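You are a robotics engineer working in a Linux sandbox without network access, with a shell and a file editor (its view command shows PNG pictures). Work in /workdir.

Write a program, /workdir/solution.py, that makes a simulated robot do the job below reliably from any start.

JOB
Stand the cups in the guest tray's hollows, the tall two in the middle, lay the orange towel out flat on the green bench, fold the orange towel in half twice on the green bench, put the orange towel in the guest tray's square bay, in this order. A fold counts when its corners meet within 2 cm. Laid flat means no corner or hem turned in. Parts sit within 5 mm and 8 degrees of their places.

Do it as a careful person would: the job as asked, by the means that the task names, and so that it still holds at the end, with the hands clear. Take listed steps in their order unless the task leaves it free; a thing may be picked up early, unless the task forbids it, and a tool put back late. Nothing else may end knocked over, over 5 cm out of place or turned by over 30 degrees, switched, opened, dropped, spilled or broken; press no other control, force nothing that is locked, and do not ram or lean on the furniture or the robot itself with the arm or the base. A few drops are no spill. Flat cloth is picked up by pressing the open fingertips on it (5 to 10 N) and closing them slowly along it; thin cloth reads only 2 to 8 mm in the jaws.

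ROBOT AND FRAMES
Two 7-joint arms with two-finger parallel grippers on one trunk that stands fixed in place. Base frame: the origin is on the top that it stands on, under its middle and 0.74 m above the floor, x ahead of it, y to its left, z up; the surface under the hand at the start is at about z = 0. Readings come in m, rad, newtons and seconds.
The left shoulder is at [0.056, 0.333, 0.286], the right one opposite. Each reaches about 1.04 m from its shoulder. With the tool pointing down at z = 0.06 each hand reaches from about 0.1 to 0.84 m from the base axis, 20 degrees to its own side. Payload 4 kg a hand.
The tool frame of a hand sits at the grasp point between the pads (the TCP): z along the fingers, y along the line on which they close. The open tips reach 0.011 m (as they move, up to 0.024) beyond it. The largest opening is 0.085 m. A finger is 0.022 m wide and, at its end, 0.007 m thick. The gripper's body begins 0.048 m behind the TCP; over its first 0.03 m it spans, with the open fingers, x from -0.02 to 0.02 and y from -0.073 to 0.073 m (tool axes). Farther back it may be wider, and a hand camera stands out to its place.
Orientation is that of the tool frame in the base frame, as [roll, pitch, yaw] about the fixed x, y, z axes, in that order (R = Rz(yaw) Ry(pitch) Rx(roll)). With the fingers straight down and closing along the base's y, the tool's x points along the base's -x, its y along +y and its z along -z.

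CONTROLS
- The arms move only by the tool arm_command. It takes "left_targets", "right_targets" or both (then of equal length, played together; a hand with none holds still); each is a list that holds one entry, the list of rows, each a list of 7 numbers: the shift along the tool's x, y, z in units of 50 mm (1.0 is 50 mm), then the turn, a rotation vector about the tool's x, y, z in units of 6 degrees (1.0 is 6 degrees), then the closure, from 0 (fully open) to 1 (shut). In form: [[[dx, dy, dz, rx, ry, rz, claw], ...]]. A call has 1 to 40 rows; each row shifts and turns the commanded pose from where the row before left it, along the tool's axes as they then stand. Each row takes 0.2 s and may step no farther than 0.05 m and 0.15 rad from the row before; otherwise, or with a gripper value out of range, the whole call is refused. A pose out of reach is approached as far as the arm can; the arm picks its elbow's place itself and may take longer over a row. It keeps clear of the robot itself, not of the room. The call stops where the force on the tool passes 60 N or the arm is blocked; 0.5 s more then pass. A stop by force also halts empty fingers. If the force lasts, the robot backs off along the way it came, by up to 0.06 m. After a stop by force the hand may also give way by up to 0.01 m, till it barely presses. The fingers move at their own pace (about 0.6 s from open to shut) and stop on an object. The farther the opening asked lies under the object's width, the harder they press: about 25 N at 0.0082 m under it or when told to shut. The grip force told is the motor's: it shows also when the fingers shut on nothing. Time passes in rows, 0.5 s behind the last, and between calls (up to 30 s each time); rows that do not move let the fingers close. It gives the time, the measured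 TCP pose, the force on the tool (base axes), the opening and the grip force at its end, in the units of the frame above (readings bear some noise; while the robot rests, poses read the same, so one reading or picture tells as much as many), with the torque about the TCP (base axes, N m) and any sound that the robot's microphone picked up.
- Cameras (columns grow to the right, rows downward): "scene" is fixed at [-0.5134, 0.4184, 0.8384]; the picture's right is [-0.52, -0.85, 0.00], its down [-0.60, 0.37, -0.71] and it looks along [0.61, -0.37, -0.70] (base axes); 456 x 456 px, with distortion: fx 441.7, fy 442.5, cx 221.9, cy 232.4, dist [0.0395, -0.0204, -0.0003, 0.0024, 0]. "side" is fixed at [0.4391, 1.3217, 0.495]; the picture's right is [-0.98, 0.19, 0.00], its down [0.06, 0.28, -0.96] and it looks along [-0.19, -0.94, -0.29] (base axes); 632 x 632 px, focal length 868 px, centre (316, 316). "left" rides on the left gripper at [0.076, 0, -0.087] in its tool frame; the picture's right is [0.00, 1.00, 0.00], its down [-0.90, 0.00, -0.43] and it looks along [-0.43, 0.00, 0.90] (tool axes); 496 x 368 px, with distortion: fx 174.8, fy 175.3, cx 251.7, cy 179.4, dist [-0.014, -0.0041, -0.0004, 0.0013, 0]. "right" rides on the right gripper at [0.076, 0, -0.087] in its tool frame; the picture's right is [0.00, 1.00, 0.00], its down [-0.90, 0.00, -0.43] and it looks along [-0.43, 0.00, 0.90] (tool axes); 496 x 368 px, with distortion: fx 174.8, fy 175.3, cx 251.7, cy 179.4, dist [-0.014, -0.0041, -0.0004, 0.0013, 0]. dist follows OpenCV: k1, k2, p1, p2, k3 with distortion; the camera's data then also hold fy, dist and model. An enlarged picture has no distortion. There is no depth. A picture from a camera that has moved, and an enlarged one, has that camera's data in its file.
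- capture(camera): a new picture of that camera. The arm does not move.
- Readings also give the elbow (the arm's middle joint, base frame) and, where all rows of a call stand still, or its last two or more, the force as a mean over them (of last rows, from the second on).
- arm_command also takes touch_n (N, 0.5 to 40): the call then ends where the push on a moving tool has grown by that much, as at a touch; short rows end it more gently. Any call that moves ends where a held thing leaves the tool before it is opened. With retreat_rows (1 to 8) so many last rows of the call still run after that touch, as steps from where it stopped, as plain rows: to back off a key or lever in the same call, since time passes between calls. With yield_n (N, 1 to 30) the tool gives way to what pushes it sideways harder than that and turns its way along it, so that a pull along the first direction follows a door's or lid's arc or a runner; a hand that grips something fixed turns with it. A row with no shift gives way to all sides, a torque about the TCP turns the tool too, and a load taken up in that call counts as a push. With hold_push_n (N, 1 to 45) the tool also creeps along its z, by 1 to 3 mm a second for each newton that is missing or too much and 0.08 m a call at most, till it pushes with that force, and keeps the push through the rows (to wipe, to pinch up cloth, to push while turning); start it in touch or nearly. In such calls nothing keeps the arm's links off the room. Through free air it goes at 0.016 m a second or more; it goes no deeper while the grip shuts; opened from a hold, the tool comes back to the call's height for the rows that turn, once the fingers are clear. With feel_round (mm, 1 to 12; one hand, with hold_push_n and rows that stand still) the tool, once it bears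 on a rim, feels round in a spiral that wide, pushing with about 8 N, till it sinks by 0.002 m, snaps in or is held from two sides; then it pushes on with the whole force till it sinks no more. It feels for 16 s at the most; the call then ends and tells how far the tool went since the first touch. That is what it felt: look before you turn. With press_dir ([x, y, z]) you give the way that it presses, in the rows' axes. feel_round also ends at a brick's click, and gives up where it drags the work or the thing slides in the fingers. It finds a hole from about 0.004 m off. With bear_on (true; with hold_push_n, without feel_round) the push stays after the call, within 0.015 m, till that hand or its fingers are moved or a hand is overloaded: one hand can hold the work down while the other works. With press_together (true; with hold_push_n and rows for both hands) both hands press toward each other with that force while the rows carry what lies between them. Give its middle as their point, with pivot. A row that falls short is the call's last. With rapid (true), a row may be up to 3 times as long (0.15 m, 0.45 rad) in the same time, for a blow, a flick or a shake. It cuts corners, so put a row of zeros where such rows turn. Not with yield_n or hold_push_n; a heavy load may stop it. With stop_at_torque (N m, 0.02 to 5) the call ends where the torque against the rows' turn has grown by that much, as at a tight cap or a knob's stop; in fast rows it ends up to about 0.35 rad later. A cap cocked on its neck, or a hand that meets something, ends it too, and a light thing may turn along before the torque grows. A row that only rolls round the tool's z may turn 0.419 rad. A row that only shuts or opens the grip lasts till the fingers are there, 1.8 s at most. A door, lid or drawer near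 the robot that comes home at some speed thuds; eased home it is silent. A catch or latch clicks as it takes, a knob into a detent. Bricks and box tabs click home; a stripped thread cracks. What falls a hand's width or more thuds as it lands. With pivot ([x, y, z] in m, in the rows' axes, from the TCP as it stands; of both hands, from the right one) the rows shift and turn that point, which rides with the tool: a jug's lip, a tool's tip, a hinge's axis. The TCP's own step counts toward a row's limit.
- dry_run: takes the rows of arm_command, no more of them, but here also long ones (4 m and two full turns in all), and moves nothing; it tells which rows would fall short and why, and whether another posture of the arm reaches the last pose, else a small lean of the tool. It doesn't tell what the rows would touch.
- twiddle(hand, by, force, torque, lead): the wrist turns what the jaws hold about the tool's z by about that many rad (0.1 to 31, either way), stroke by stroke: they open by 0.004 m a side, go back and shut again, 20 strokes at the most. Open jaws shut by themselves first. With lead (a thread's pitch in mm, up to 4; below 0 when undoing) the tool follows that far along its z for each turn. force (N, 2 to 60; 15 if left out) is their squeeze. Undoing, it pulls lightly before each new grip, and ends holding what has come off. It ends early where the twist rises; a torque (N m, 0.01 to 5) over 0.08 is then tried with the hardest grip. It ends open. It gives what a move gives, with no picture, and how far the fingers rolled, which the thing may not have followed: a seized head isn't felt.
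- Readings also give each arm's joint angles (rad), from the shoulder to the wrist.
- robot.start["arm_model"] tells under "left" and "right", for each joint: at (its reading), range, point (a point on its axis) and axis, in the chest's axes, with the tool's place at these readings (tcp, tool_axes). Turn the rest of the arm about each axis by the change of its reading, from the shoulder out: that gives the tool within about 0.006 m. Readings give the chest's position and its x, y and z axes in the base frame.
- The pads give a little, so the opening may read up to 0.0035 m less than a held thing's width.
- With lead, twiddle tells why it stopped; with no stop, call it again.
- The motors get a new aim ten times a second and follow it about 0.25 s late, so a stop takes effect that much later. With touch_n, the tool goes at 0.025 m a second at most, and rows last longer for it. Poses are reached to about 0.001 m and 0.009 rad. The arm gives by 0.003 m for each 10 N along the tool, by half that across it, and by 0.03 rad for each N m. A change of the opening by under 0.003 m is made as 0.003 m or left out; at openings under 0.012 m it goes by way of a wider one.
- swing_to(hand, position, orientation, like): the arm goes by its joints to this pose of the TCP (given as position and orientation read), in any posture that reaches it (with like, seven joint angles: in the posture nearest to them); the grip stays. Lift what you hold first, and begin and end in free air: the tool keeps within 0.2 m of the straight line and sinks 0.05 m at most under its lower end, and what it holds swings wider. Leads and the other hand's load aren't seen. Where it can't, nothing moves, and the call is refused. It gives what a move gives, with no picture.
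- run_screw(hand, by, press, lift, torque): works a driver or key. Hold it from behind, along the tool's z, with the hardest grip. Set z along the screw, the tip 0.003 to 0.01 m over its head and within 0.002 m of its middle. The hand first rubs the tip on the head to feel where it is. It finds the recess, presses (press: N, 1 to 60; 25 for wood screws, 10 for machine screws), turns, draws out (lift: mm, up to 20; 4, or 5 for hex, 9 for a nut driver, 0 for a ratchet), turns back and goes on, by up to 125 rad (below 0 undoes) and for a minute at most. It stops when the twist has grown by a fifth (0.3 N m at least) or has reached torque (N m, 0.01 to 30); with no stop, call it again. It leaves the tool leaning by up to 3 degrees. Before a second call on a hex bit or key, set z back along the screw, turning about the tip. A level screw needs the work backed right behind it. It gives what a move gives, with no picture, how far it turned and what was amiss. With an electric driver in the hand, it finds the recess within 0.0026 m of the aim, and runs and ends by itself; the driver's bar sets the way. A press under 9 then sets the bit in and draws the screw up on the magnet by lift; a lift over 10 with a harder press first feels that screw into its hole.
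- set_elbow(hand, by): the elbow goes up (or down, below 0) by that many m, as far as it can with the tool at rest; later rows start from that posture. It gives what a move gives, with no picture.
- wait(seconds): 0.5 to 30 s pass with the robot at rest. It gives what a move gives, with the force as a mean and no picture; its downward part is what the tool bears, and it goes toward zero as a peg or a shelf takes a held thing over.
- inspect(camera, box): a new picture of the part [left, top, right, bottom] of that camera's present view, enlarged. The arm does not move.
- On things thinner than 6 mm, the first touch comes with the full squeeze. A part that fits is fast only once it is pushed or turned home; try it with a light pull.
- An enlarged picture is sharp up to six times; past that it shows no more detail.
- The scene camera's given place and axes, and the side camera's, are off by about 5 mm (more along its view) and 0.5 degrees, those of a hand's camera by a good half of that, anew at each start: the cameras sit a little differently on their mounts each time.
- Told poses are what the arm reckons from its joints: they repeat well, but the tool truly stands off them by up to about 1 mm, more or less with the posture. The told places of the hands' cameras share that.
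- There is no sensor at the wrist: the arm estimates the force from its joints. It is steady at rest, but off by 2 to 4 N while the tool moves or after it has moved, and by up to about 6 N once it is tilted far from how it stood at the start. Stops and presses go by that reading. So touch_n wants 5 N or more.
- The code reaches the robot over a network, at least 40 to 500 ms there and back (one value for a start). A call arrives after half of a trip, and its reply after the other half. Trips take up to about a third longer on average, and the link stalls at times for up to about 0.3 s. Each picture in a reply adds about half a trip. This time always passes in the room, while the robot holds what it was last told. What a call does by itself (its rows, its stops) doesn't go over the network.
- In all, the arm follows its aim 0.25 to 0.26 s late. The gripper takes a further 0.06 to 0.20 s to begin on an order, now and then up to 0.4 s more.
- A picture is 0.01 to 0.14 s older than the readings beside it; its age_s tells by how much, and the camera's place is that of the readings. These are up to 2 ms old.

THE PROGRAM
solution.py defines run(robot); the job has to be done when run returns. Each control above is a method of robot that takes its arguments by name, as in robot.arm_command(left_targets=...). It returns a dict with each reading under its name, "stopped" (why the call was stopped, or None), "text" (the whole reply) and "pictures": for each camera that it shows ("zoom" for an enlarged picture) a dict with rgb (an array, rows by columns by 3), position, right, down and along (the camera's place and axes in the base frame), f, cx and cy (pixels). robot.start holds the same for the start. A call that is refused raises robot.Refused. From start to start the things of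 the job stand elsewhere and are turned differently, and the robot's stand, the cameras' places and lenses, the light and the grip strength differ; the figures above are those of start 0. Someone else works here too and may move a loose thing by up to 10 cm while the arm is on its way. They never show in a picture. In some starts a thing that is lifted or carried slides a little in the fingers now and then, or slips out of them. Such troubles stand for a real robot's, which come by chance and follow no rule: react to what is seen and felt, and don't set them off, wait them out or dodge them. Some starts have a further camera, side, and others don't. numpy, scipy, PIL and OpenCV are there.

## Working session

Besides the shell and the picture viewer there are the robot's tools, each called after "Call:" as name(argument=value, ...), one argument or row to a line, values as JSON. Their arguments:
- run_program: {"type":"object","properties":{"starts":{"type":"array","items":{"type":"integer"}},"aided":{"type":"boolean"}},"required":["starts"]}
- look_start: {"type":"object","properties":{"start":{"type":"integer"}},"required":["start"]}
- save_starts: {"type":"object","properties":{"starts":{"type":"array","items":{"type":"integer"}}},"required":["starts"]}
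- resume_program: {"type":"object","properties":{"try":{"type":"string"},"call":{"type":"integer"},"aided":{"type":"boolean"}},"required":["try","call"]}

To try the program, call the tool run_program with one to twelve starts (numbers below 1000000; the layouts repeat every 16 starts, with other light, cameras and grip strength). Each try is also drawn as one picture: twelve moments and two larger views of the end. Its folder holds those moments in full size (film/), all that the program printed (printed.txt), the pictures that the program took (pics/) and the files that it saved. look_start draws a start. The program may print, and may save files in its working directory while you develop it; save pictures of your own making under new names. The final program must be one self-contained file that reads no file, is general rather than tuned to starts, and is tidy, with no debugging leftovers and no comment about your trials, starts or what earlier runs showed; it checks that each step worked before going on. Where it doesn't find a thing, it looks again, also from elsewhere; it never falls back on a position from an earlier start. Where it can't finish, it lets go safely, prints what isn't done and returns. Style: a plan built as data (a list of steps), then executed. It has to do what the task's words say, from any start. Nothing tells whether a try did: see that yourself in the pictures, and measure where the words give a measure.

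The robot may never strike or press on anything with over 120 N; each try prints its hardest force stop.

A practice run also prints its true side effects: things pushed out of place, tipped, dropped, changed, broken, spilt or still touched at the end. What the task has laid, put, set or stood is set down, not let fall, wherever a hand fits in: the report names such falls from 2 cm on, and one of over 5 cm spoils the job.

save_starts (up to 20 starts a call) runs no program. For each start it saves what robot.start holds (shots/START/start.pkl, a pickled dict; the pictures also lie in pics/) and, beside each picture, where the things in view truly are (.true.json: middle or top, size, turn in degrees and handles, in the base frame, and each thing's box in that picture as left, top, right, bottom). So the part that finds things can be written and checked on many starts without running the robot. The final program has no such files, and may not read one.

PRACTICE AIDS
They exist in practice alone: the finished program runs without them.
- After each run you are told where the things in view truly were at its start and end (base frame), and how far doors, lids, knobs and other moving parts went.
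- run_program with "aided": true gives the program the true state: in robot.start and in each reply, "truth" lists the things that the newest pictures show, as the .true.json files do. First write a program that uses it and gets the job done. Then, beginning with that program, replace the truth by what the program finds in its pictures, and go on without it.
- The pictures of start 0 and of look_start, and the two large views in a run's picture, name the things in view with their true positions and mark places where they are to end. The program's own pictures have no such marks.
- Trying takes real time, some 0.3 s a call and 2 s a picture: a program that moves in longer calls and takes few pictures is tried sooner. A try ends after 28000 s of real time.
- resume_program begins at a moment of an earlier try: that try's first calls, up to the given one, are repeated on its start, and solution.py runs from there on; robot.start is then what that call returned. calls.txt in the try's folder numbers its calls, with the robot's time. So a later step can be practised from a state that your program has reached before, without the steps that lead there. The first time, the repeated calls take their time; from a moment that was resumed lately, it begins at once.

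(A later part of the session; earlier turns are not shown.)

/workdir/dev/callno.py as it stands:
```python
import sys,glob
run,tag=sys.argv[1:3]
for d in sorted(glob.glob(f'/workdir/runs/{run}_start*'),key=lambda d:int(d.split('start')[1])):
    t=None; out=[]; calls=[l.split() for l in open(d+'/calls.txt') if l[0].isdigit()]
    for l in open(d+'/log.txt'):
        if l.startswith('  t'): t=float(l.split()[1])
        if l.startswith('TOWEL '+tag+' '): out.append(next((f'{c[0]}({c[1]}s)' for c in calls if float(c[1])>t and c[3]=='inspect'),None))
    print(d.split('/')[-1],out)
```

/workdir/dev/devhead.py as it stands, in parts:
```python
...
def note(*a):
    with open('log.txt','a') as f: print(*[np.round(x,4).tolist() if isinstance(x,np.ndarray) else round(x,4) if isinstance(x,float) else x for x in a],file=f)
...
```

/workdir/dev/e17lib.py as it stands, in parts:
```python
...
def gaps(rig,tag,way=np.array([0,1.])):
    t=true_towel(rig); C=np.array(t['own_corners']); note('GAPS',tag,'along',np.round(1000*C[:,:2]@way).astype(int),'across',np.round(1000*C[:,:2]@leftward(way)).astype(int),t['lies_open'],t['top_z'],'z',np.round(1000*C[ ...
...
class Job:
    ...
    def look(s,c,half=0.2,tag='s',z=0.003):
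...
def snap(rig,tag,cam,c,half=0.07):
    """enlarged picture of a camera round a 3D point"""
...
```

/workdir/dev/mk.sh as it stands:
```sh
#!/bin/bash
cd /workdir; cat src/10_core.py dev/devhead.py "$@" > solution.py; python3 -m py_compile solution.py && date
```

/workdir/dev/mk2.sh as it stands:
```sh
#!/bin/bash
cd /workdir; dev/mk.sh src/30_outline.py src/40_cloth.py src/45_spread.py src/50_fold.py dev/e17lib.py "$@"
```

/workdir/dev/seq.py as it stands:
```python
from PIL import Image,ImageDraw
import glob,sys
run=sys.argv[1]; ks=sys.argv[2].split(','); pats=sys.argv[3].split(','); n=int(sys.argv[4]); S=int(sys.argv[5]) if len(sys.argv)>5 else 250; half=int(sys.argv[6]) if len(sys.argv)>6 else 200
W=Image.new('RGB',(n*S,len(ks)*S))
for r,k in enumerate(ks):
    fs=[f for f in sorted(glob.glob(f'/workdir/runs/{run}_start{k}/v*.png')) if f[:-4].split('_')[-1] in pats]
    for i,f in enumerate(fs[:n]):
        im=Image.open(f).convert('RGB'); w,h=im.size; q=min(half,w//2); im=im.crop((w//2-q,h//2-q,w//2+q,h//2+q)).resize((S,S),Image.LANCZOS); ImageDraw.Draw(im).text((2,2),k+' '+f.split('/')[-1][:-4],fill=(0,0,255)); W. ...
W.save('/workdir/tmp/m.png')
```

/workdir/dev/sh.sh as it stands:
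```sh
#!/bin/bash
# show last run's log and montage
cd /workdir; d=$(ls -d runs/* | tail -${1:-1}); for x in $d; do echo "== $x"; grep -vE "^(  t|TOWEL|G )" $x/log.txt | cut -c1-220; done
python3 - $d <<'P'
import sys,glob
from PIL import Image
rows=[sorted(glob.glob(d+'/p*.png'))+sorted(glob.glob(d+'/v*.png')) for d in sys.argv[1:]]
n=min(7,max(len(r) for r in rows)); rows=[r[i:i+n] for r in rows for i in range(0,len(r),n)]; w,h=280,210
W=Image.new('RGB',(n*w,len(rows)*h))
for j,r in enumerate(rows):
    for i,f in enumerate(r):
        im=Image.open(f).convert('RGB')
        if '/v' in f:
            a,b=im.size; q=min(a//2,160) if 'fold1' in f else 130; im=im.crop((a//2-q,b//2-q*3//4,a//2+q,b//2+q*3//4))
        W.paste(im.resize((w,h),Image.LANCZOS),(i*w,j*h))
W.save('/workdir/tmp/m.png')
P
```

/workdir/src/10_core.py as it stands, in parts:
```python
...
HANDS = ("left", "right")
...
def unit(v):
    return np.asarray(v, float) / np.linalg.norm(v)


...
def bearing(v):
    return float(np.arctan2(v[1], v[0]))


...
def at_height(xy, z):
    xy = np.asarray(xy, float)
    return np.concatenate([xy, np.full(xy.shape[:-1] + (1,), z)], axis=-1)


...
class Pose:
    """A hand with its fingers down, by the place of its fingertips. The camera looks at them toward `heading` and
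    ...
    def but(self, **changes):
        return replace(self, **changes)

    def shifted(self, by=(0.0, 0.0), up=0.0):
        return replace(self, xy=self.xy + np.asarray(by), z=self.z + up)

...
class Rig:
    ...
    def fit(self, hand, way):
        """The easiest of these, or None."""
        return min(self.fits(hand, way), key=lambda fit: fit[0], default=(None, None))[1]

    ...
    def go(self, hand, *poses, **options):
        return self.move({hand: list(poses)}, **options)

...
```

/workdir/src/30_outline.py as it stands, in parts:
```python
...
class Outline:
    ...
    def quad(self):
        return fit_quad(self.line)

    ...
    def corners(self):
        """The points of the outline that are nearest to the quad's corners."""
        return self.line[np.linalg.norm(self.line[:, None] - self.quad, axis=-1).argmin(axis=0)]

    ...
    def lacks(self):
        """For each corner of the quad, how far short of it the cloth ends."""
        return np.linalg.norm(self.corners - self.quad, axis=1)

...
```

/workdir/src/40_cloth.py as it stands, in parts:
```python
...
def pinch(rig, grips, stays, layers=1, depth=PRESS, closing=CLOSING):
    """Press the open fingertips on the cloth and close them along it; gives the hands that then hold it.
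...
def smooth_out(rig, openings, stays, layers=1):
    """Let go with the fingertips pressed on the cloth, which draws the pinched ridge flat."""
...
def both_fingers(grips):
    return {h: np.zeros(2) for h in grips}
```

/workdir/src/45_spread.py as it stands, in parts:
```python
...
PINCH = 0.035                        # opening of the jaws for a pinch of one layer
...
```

View /workdir/tmp/m.png

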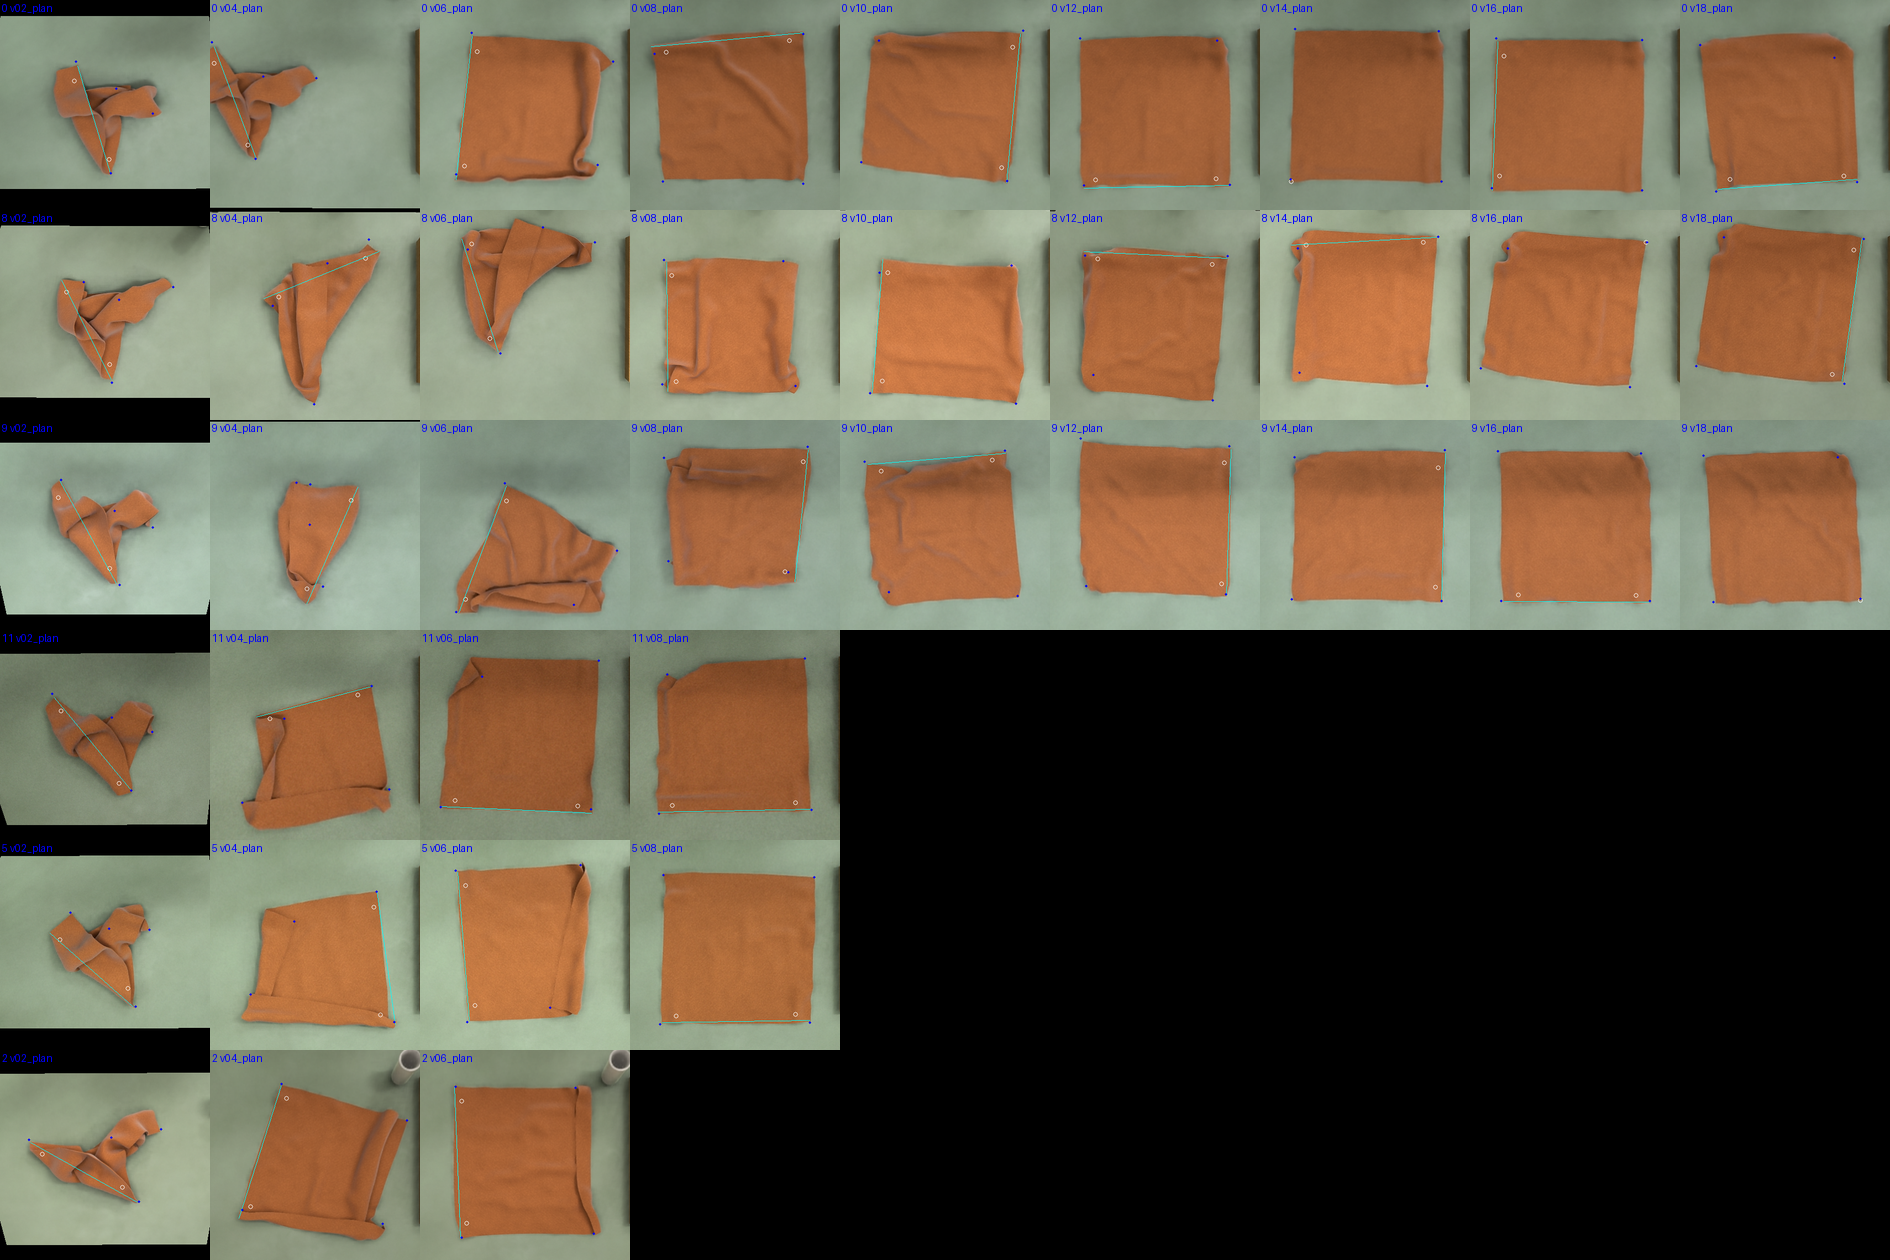

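```bash
cd /workdir && cat > dev/passes.py <<'E'
import sys,re,ast,glob,numpy as np
run=sys.argv[1]
for k in sys.argv[2].split(','):
    print('==',k); last=''
    for l in open(f'/workdir/runs/{run}_start{k}/log.txt'):
        if l.startswith('EDGE'):
            l=l.replace('np.float64','').replace('array','')
            P=re.findall(r'xy=\(\[(.*?)\]\).*?heading=\(?([-\d.e]+).*?lean=\(?([-\d.e]+)',l)
            print(' ',l.split()[1],*[f"{np.round([float(x) for x in p[0].split(',')],3).tolist()} h{np.degrees(float(p[1])):.0f} lean{np.degrees(float(p[2])):.0f} |" for p in P],end=' ')
        if l.startswith('HELD'): print(l.strip(),end=' ')
        if l.startswith('TOWEL released'): print('ends',re.findall(r'\| \w (\[.*?\])',last),'\n     ',l.strip()[15:])
        if l.startswith('  t'): last=l
E
python3 dev/passes.py 022 0,9,3,4 | cut -c1-230; python3 dev/seq.py 022 0,9 s 6 320 170
```

```text
== 0
  False [0.506, -0.188] h77 lean7 | [0.364, -0.251] h-88 lean-7 | HELD [0.0066, 0.0] ends ['[0.5083,-0.1865,0.1029]', '[0.3606,-0.248,0.1027]'] 
      [[0.381, -0.078, 0.001], [0.378, -0.174, 0.001], [0.316, -0.267, 0.004], [0.527, -0.188, 0.003]] 0.27 0.051
  False [0.502, -0.202] h-39 lean0 | [0.354, -0.263] h-69 lean0 | HELD [0.0031, 0.002] ends ['[0.5461,0.0288,0.1022]', '[0.5554,-0.1899,0.1035]'] 
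      [[0.351, 0.079, 0.005], [0.299, -0.177, 0.001], [0.555, -0.205, 0.016], [0.538, 0.051, 0.005]] 0.81 0.028
  True [0.54, -0.19] h84 lean7 | [0.333, -0.167] h-96 lean0 | HELD [0.0023, 0.002] ends ['[0.5547,0.028,0.1034]', '[0.5552,-0.1886,0.103]'] 
      [[0.337, -0.226, 0.001], [0.568, -0.211, 0.001], [0.572, 0.043, 0.003], [0.301, 0.043, 0.004]] 0.92 0.024
  True [0.313, 0.018] h5 lean0 | [0.334, -0.205] h5 lean0 | HELD [0.0023, 0.002] ends ['[0.3051,0.0353,0.1035]', '[0.3047,-0.1945,0.1031]'] 
      [[0.313, -0.2, 0.003], [0.533, -0.232, 0.001], [0.567, 0.032, 0.005], [0.295, 0.061, 0.002]] 0.93 0.017
  True [0.325, 0.042] h85 lean0 | [0.543, 0.022] h-95 lean0 | HELD [0.0023, 0.0023] ends ['[0.5557,0.0322,0.1033]', '[0.5553,-0.1924,0.1041]'] 
      [[0.313, 0.032, 0.001], [0.309, -0.216, 0.003], [0.575, -0.209, 0.006], [0.574, 0.055, 0.002]] 0.96 0.016
  False [0.563, 0.03] h1 lean0 | [0.565, -0.188] h1 lean0 | HELD [0.0023, 0.0023] ends ['[0.5555,0.0397,0.1022]', '[0.5545,-0.1998,0.1034]'] 
      [[0.296, 0.053, 0.001], [0.292, -0.207, 0.003], [0.564, -0.215, 0.005], [0.568, 0.058, 0.002]] 0.99 0.013
HELD [0.0] ends ['[0.3806,0.4803,0.2329]', '[0.5465,-0.1962,0.103]'] 
      [[0.312, 0.041, 0.001], [0.309, -0.223, 0.003], [0.58, -0.231, 0.005], [0.584, 0.041, 0.002]] 0.99 0.011
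  True [0.558, -0.217] h88 lean7 | [0.341, -0.209] h-92 lean0 | HELD [0.0023, 0.002] ends ['[0.555,0.032,0.1029]', '[0.5549,-0.1921,0.103]'] 
      [[0.321, -0.234, 0.001], [0.586, -0.205, 0.003], [0.569, 0.05, 0.006], [0.344, 0.009, 0.001]] 0.95 0.014
  False [0.558, 0.026] h4 lean0 | [0.564, -0.18] h-11 lean0 | HELD [0.0023, 0.0023] ends ['[0.5559,0.0315,0.1026]', '[0.55,-0.1912,0.1032]'] 
      [[0.309, -0.222, 0.002], [0.565, -0.224, 0.003], [0.569, 0.044, 0.006], [0.344, 0.019, 0.001]] 0.95 0.014
== 9
  False [0.492, -0.013] h104 lean0 | [0.364, -0.106] h-91 lean0 | HELD [0.0036, 0.0013] ends ['[0.5349,-0.0002,0.1031]', '[0.3786,-0.4798,0.2312]'] 
      [[0.333, -0.034, 0.012], [0.409, -0.01, 0.001], [0.336, -0.009, 0.001], [0.521, 0.014, 0.01]] 0.3 0.031
  False [0.365, 0.065] h67 lean0 | [0.525, -0.015] h-83 lean0 | HELD [0.004, 0.0023] ends ['[0.5348,0.1313,0.1024]', '[0.5437,-0.1287,0.1014]'] 
      [[0.554, 0.088, 0.014], [0.456, 0.166, 0.001], [0.334, -0.037, 0.001], [0.567, -0.125, 0.001]] 0.57 0.028
  False [0.366, -0.034] h69 lean0 | [0.544, -0.108] h-66 lean0 | HELD [0.0023, 0.0026] ends ['[0.2849,0.116,0.102]', '[0.2968,-0.1106,0.1029]'] 
      [[0.475, -0.121, 0.001], [0.495, 0.096, 0.001], [0.268, 0.131, 0.001], [0.288, -0.129, 0.001]] 0.77 0.038
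  False [0.295, 0.123] h114 lean0 | [0.494, 0.09] h-126 lean0 | HELD [0.002, 0.0023] ends ['[0.5261,0.1091,0.1023]', '[0.5254,-0.1097,0.1023]'] 
      [[0.295, -0.146, 0.001], [0.531, -0.102, 0.001], [0.538, 0.131, 0.001], [0.275, 0.108, 0.001]] 0.88 0.027
  False [0.292, 0.085] h5 lean0 | [0.312, -0.116] h-10 lean0 | HELD [0.0023, 0.002] ends ['[0.2853,0.1189,0.1024]', '[0.2798,-0.1182,0.1025]'] 
      [[0.253, -0.135, 0.001], [0.52, -0.125, 0.001], [0.535, 0.128, 0.001], [0.267, 0.134, 0.003]] 0.95 0.017
  False [0.297, 0.125] h88 lean0 | [0.516, 0.12] h-107 lean0 | HELD [0.0023, 0.0023] ends ['[0.5347,0.1193,0.1036]', '[0.5298,-0.1188,0.1027]'] 
      [[0.274, 0.144, 0.001], [0.287, -0.128, 0.002], [0.544, -0.133, 0.001], [0.547, 0.138, 0.001]] 0.97 0.015
  True [0.306, 0.132] h89 lean0 | [0.522, 0.127] h-91 lean0 | HELD [0.0023, 0.0023] ends ['[0.5353,0.1112,0.1036]', '[0.5353,-0.1111,0.1031]'] 
      [[0.547, 0.135, 0.001], [0.28, 0.119, 0.001], [0.276, -0.14, 0.001], [0.547, -0.134, 0.001]] 0.99 0.017
  True [0.537, 0.11] h-0 lean0 | [0.536, -0.103] h-0 lean0 | HELD [0.0023, 0.0023] ends ['[0.5349,0.1097,0.102]', '[0.5358,-0.1095,0.1036]'] 
      [[0.543, 0.136, 0.001], [0.287, 0.095, 0.001], [0.284, -0.148, 0.001], [0.549, -0.13, 0.001]] 0.96 0.019
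HELD [0.0013] ends ['[0.3802,0.4799,0.2325]', '[0.5593,0.0002,0.1024]'] 
      [[0.537, 0.0, 0.001], [0.368, 0.022, 0.003], [0.218, -0.072, 0.009], [0.4, 0.016, 0.001]] 0.36 0.034
== 3
  False [0.512, -0.233] h89 lean3 | [0.375, -0.323] h-61 lean0 | HELD [0.0036, 0.0024] ends ['[0.563,0.036,0.1029]', '[0.5541,-0.1976,0.1033]'] 
      [[0.361, 0.076, 0.003], [0.35, -0.197, 0.001], [0.548, -0.211, 0.001], [0.566, 0.054, 0.006]] 0.78 0.015
  True [0.374, 0.05] h-2 lean0 | [0.366, -0.17] h-2 lean0 | HELD [0.002, 0.0024] ends ['[0.3052,0.0327,0.1031]', '[0.3046,-0.1928,0.1036]'] 
      [[0.289, 0.054, 0.001], [0.289, -0.218, 0.001], [0.561, -0.216, 0.009], [0.559, 0.056, 0.002]] 0.98 0.009
HELD [0.0024, 0.0024] HELD [0.0036] HELD [0.0076] == 4
  False [0.467, -0.227] h99 lean7 | [0.365, -0.339] h-261 lean0 | HELD [0.0024, 0.0019] ends ['[0.5629,0.0275,0.1036]', '[0.5457,-0.1867,0.1027]'] 
      [[0.379, 0.082, 0.006], [0.337, -0.186, 0.001], [0.523, -0.214, 0.003], [0.579, 0.045, 0.011]] 0.79 0.017
  True [0.392, 0.054] h-9 lean0 | [0.357, -0.157] h-9 lean0 | HELD [0.0019, 0.0024] ends ['[0.305,0.0299,0.1039]', '[0.3051,-0.19,0.1033]'] 
      [[0.286, 0.057, 0.001], [0.289, -0.214, 0.001], [0.559, -0.213, 0.005], [0.554, 0.059, 0.007]] 0.98 0.011
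HELD [0.0024, 0.0024] HELD [0.0029] HELD [0.0043] 
```

View /workdir/tmp/m.png

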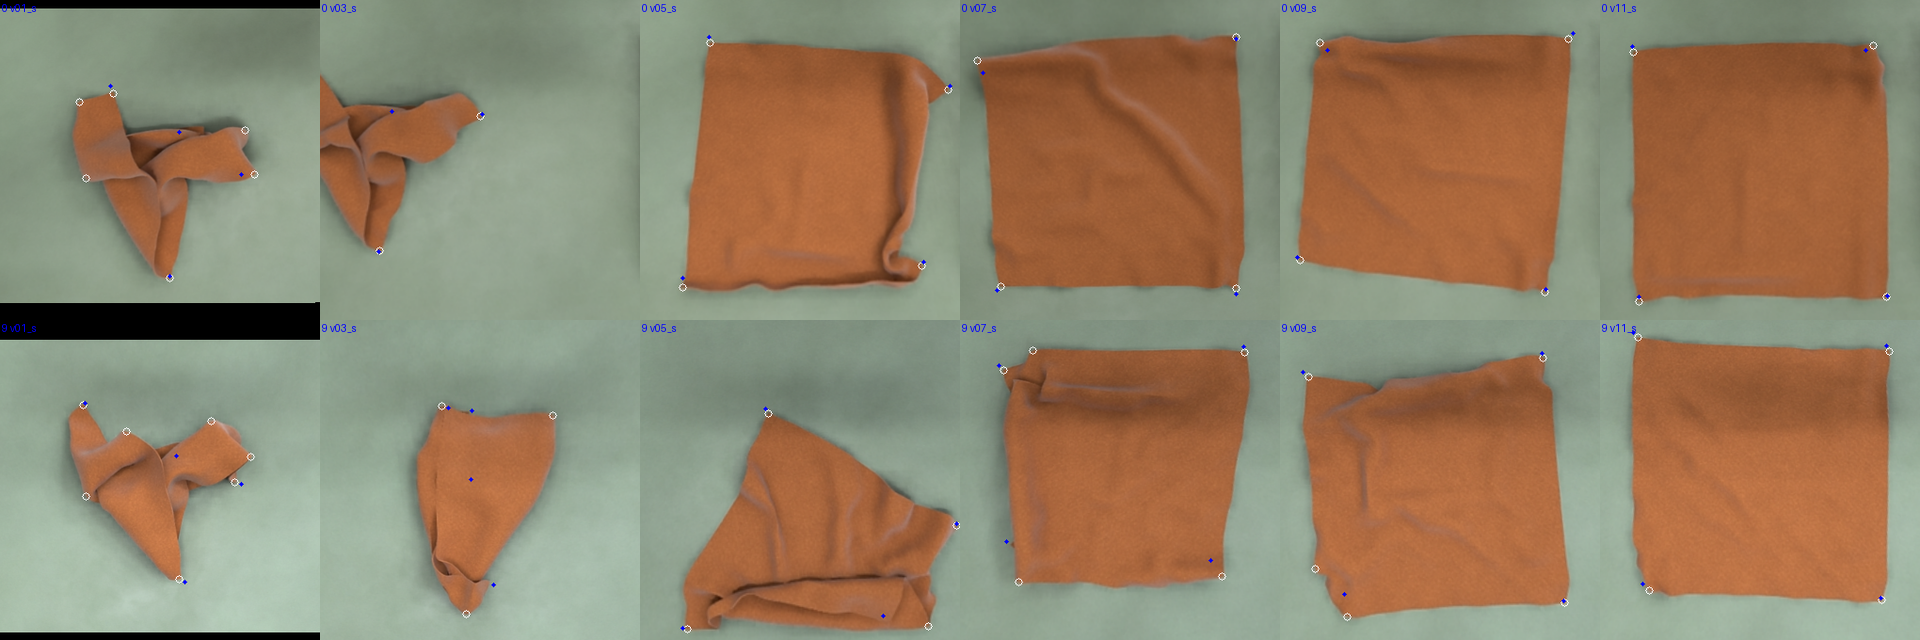

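```bash
cd /workdir && python3 dev/callno.py 022 s | grep -E "start(0|8|9) " && cat > dev/e20.py <<'E'
def untuck(job,k):
    rig=job.rig; o=job.towel; corner=o.quad[k]; inward=unit(o.centre-corner)
    grip=Pose(o.corners[k]+0.04*inward,0.0,bearing(inward),PINCH); shut=grip.but(opening=0.0)
    ways={h:rig.fit(h,[grip,shut.but(z=0.04),shut.shifted(0.004*inward).but(z=0.022),shut.shifted(0.024*inward).but(z=0.003),shut.shifted(-0.012*inward).but(z=0.002)]) for h in HANDS}
    h='left' if ways['left'] else 'right'; w=ways[h]; note('HAND',h,w[0].heading,w[0].lean); look=at_height(o.corners[k],0.01)
    if not pinch(rig,{h:w[0]},both_fingers([h])): return
    for p,tag in zip(w[1:],('up','mid','down','out')):
        rig.go(h,p,step=0.008); gaps(rig,tag); snap(rig,tag,'side',look,0.06)
    smooth_out(rig,{h:PINCH},both_fingers([h])); gaps(rig,'free'); snap(rig,'free','side',look,0.06)
def main(robot):
    job=Job(robot); rig=job.rig; job.look(job.work); gaps(rig,'start')
    untuck(job,job.towel.lacks.argmax()); job.look(job.work)
E
dev/mk2.sh dev/e20.py
```

```text
022_start0 ['4(10.2s)', '12(32.1s)', '23(64.9s)', '33(95.9s)', '43(129.4s)', '53(161.1s)', '64(195.6s)', '72(226.6s)', '82(258.7s)', '93(296.3s)']
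022_start8 ['4(9.2s)', '16(50.7s)', '27(86.8s)', '38(119.7s)', '49(152.0s)', '60(183.2s)', '70(215.8s)', '81(245.8s)', '89(272.3s)', '100(304.1s)']
022_start9 ['3(10.5s)', '14(42.3s)', '25(76.1s)', '36(106.6s)', '48(141.0s)', '59(175.4s)', '70(208.1s)', '80(239.2s)', '90(271.1s)', '100(307.0s)']
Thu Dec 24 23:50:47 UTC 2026
```

Call:
resume_program(
  try="022_start0",
  call=53,
  aided=true,
)

```text
start 0: the program ran to its end; ended at 192 s after 18 calls; force stops 0; side effects: none; picture: runs/023_start0/film.png
truly, at the start (base frame, m): low tasting cup middle [0.213, 0.237, 0.014], turned -147.0 degrees; tall aroma cup middle [0.025, 0.18, 0.025], turned -79.0 degrees; tall aroma cup middle [0.1, 0.132, 0.025], turned 3.0 degrees; low tasting cup middle [0.183, 0.085, 0.014], turned -44.0 degrees; orange towel middle [0.408, -0.195, 0.019], its own corners [[0.423, -0.109, 0.002], [0.378, -0.175, 0.001], [0.329, -0.248, 0.001], [0.531, -0.185, 0.01]], 24% lying open; green bench top [0.345, -0.195, 0.0], turned -90.0 degrees; guest tray's square bay top [0.452, 0.23, 0.006], turned -90.0 degrees; guest tray middle [0.42, 0.23, 0.009], turned -90.0 degrees; red tape gun middle [0.254, 0.552, 0.029], turned 5.0 degrees
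truly, at the end (base frame, m): low tasting cup middle [0.213, 0.237, 0.014], turned -147.0 degrees; tall aroma cup middle [0.025, 0.18, 0.025], turned -79.0 degrees; tall aroma cup middle [0.1, 0.132, 0.025], turned 3.0 degrees; low tasting cup middle [0.183, 0.085, 0.014], turned -44.0 degrees; orange towel middle [0.429, -0.071, 0.003], its own corners [[0.293, 0.06, 0.001], [0.297, -0.198, 0.003], [0.567, -0.205, 0.005], [0.559, 0.063, 0.002]], 95% lying open; green bench top [0.345, -0.195, 0.0], turned -90.0 degrees; guest tray's square bay top [0.452, 0.23, 0.006], turned -90.0 degrees; folded teal t-shirt middle [0.33, -0.61, 0.031], turned -89.0 degrees; folded teal t-shirt middle [0.34, -0.606, 0.01], turned -91.0 degrees; teal t-shirt middle [0.629, -0.624, 0.032], its own corners (two of the hem, then the upper outer ends) [[0.611, -0.685, 0.007], [0.605, -0.625, 0.006], [0.609, -0.542, 0.006], [0.662, -0.693, 0.006]], the middle of its top edge [0.649, -0.57, 0.011], 22% lying open; bamboo basket middle [0.62, -0.63, 0.03], turned -90.0 degrees
```

```bash
cd /workdir && dev/sh.sh
```

```text
== runs/023_start0
AREA 0.0725 [0.2537, 0.2604, 0.2647, 0.2656] [0.0138, 0.0048, 0.0041, 0.003] 0.96
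GAPS start along [32, -216, -209, 55] across [-313, -309, -575, -574] 0.96 0.016 z [1, 3, 6, 2]
HAND left 2.3779 0.0
HELD [0.002]
GAPS up along [40, -195, -210, 61] across [-298, -300, -572, -556] 0.89 0.051 z [39, 3, 5, 2]
GAPS mid along [36, -195, -210, 61] across [-301, -300, -572, -556] 0.88 0.034 z [22, 3, 5, 2]
GAPS down along [27, -195, -210, 61] across [-318, -300, -572, -557] 0.87 0.027 z [1, 3, 6, 2]
GAPS out along [53, -197, -205, 63] across [-292, -297, -567, -557] 0.93 0.018 z [3, 3, 5, 2]
GAPS free along [60, -198, -205, 63] across [-293, -297, -567, -559] 0.95 0.014 z [1, 3, 5, 2]
AREA 0.0716 [0.2653, 0.265, 0.264, 0.2531] [0.0042, 0.0066, 0.0013, 0.0026] 0.95
```

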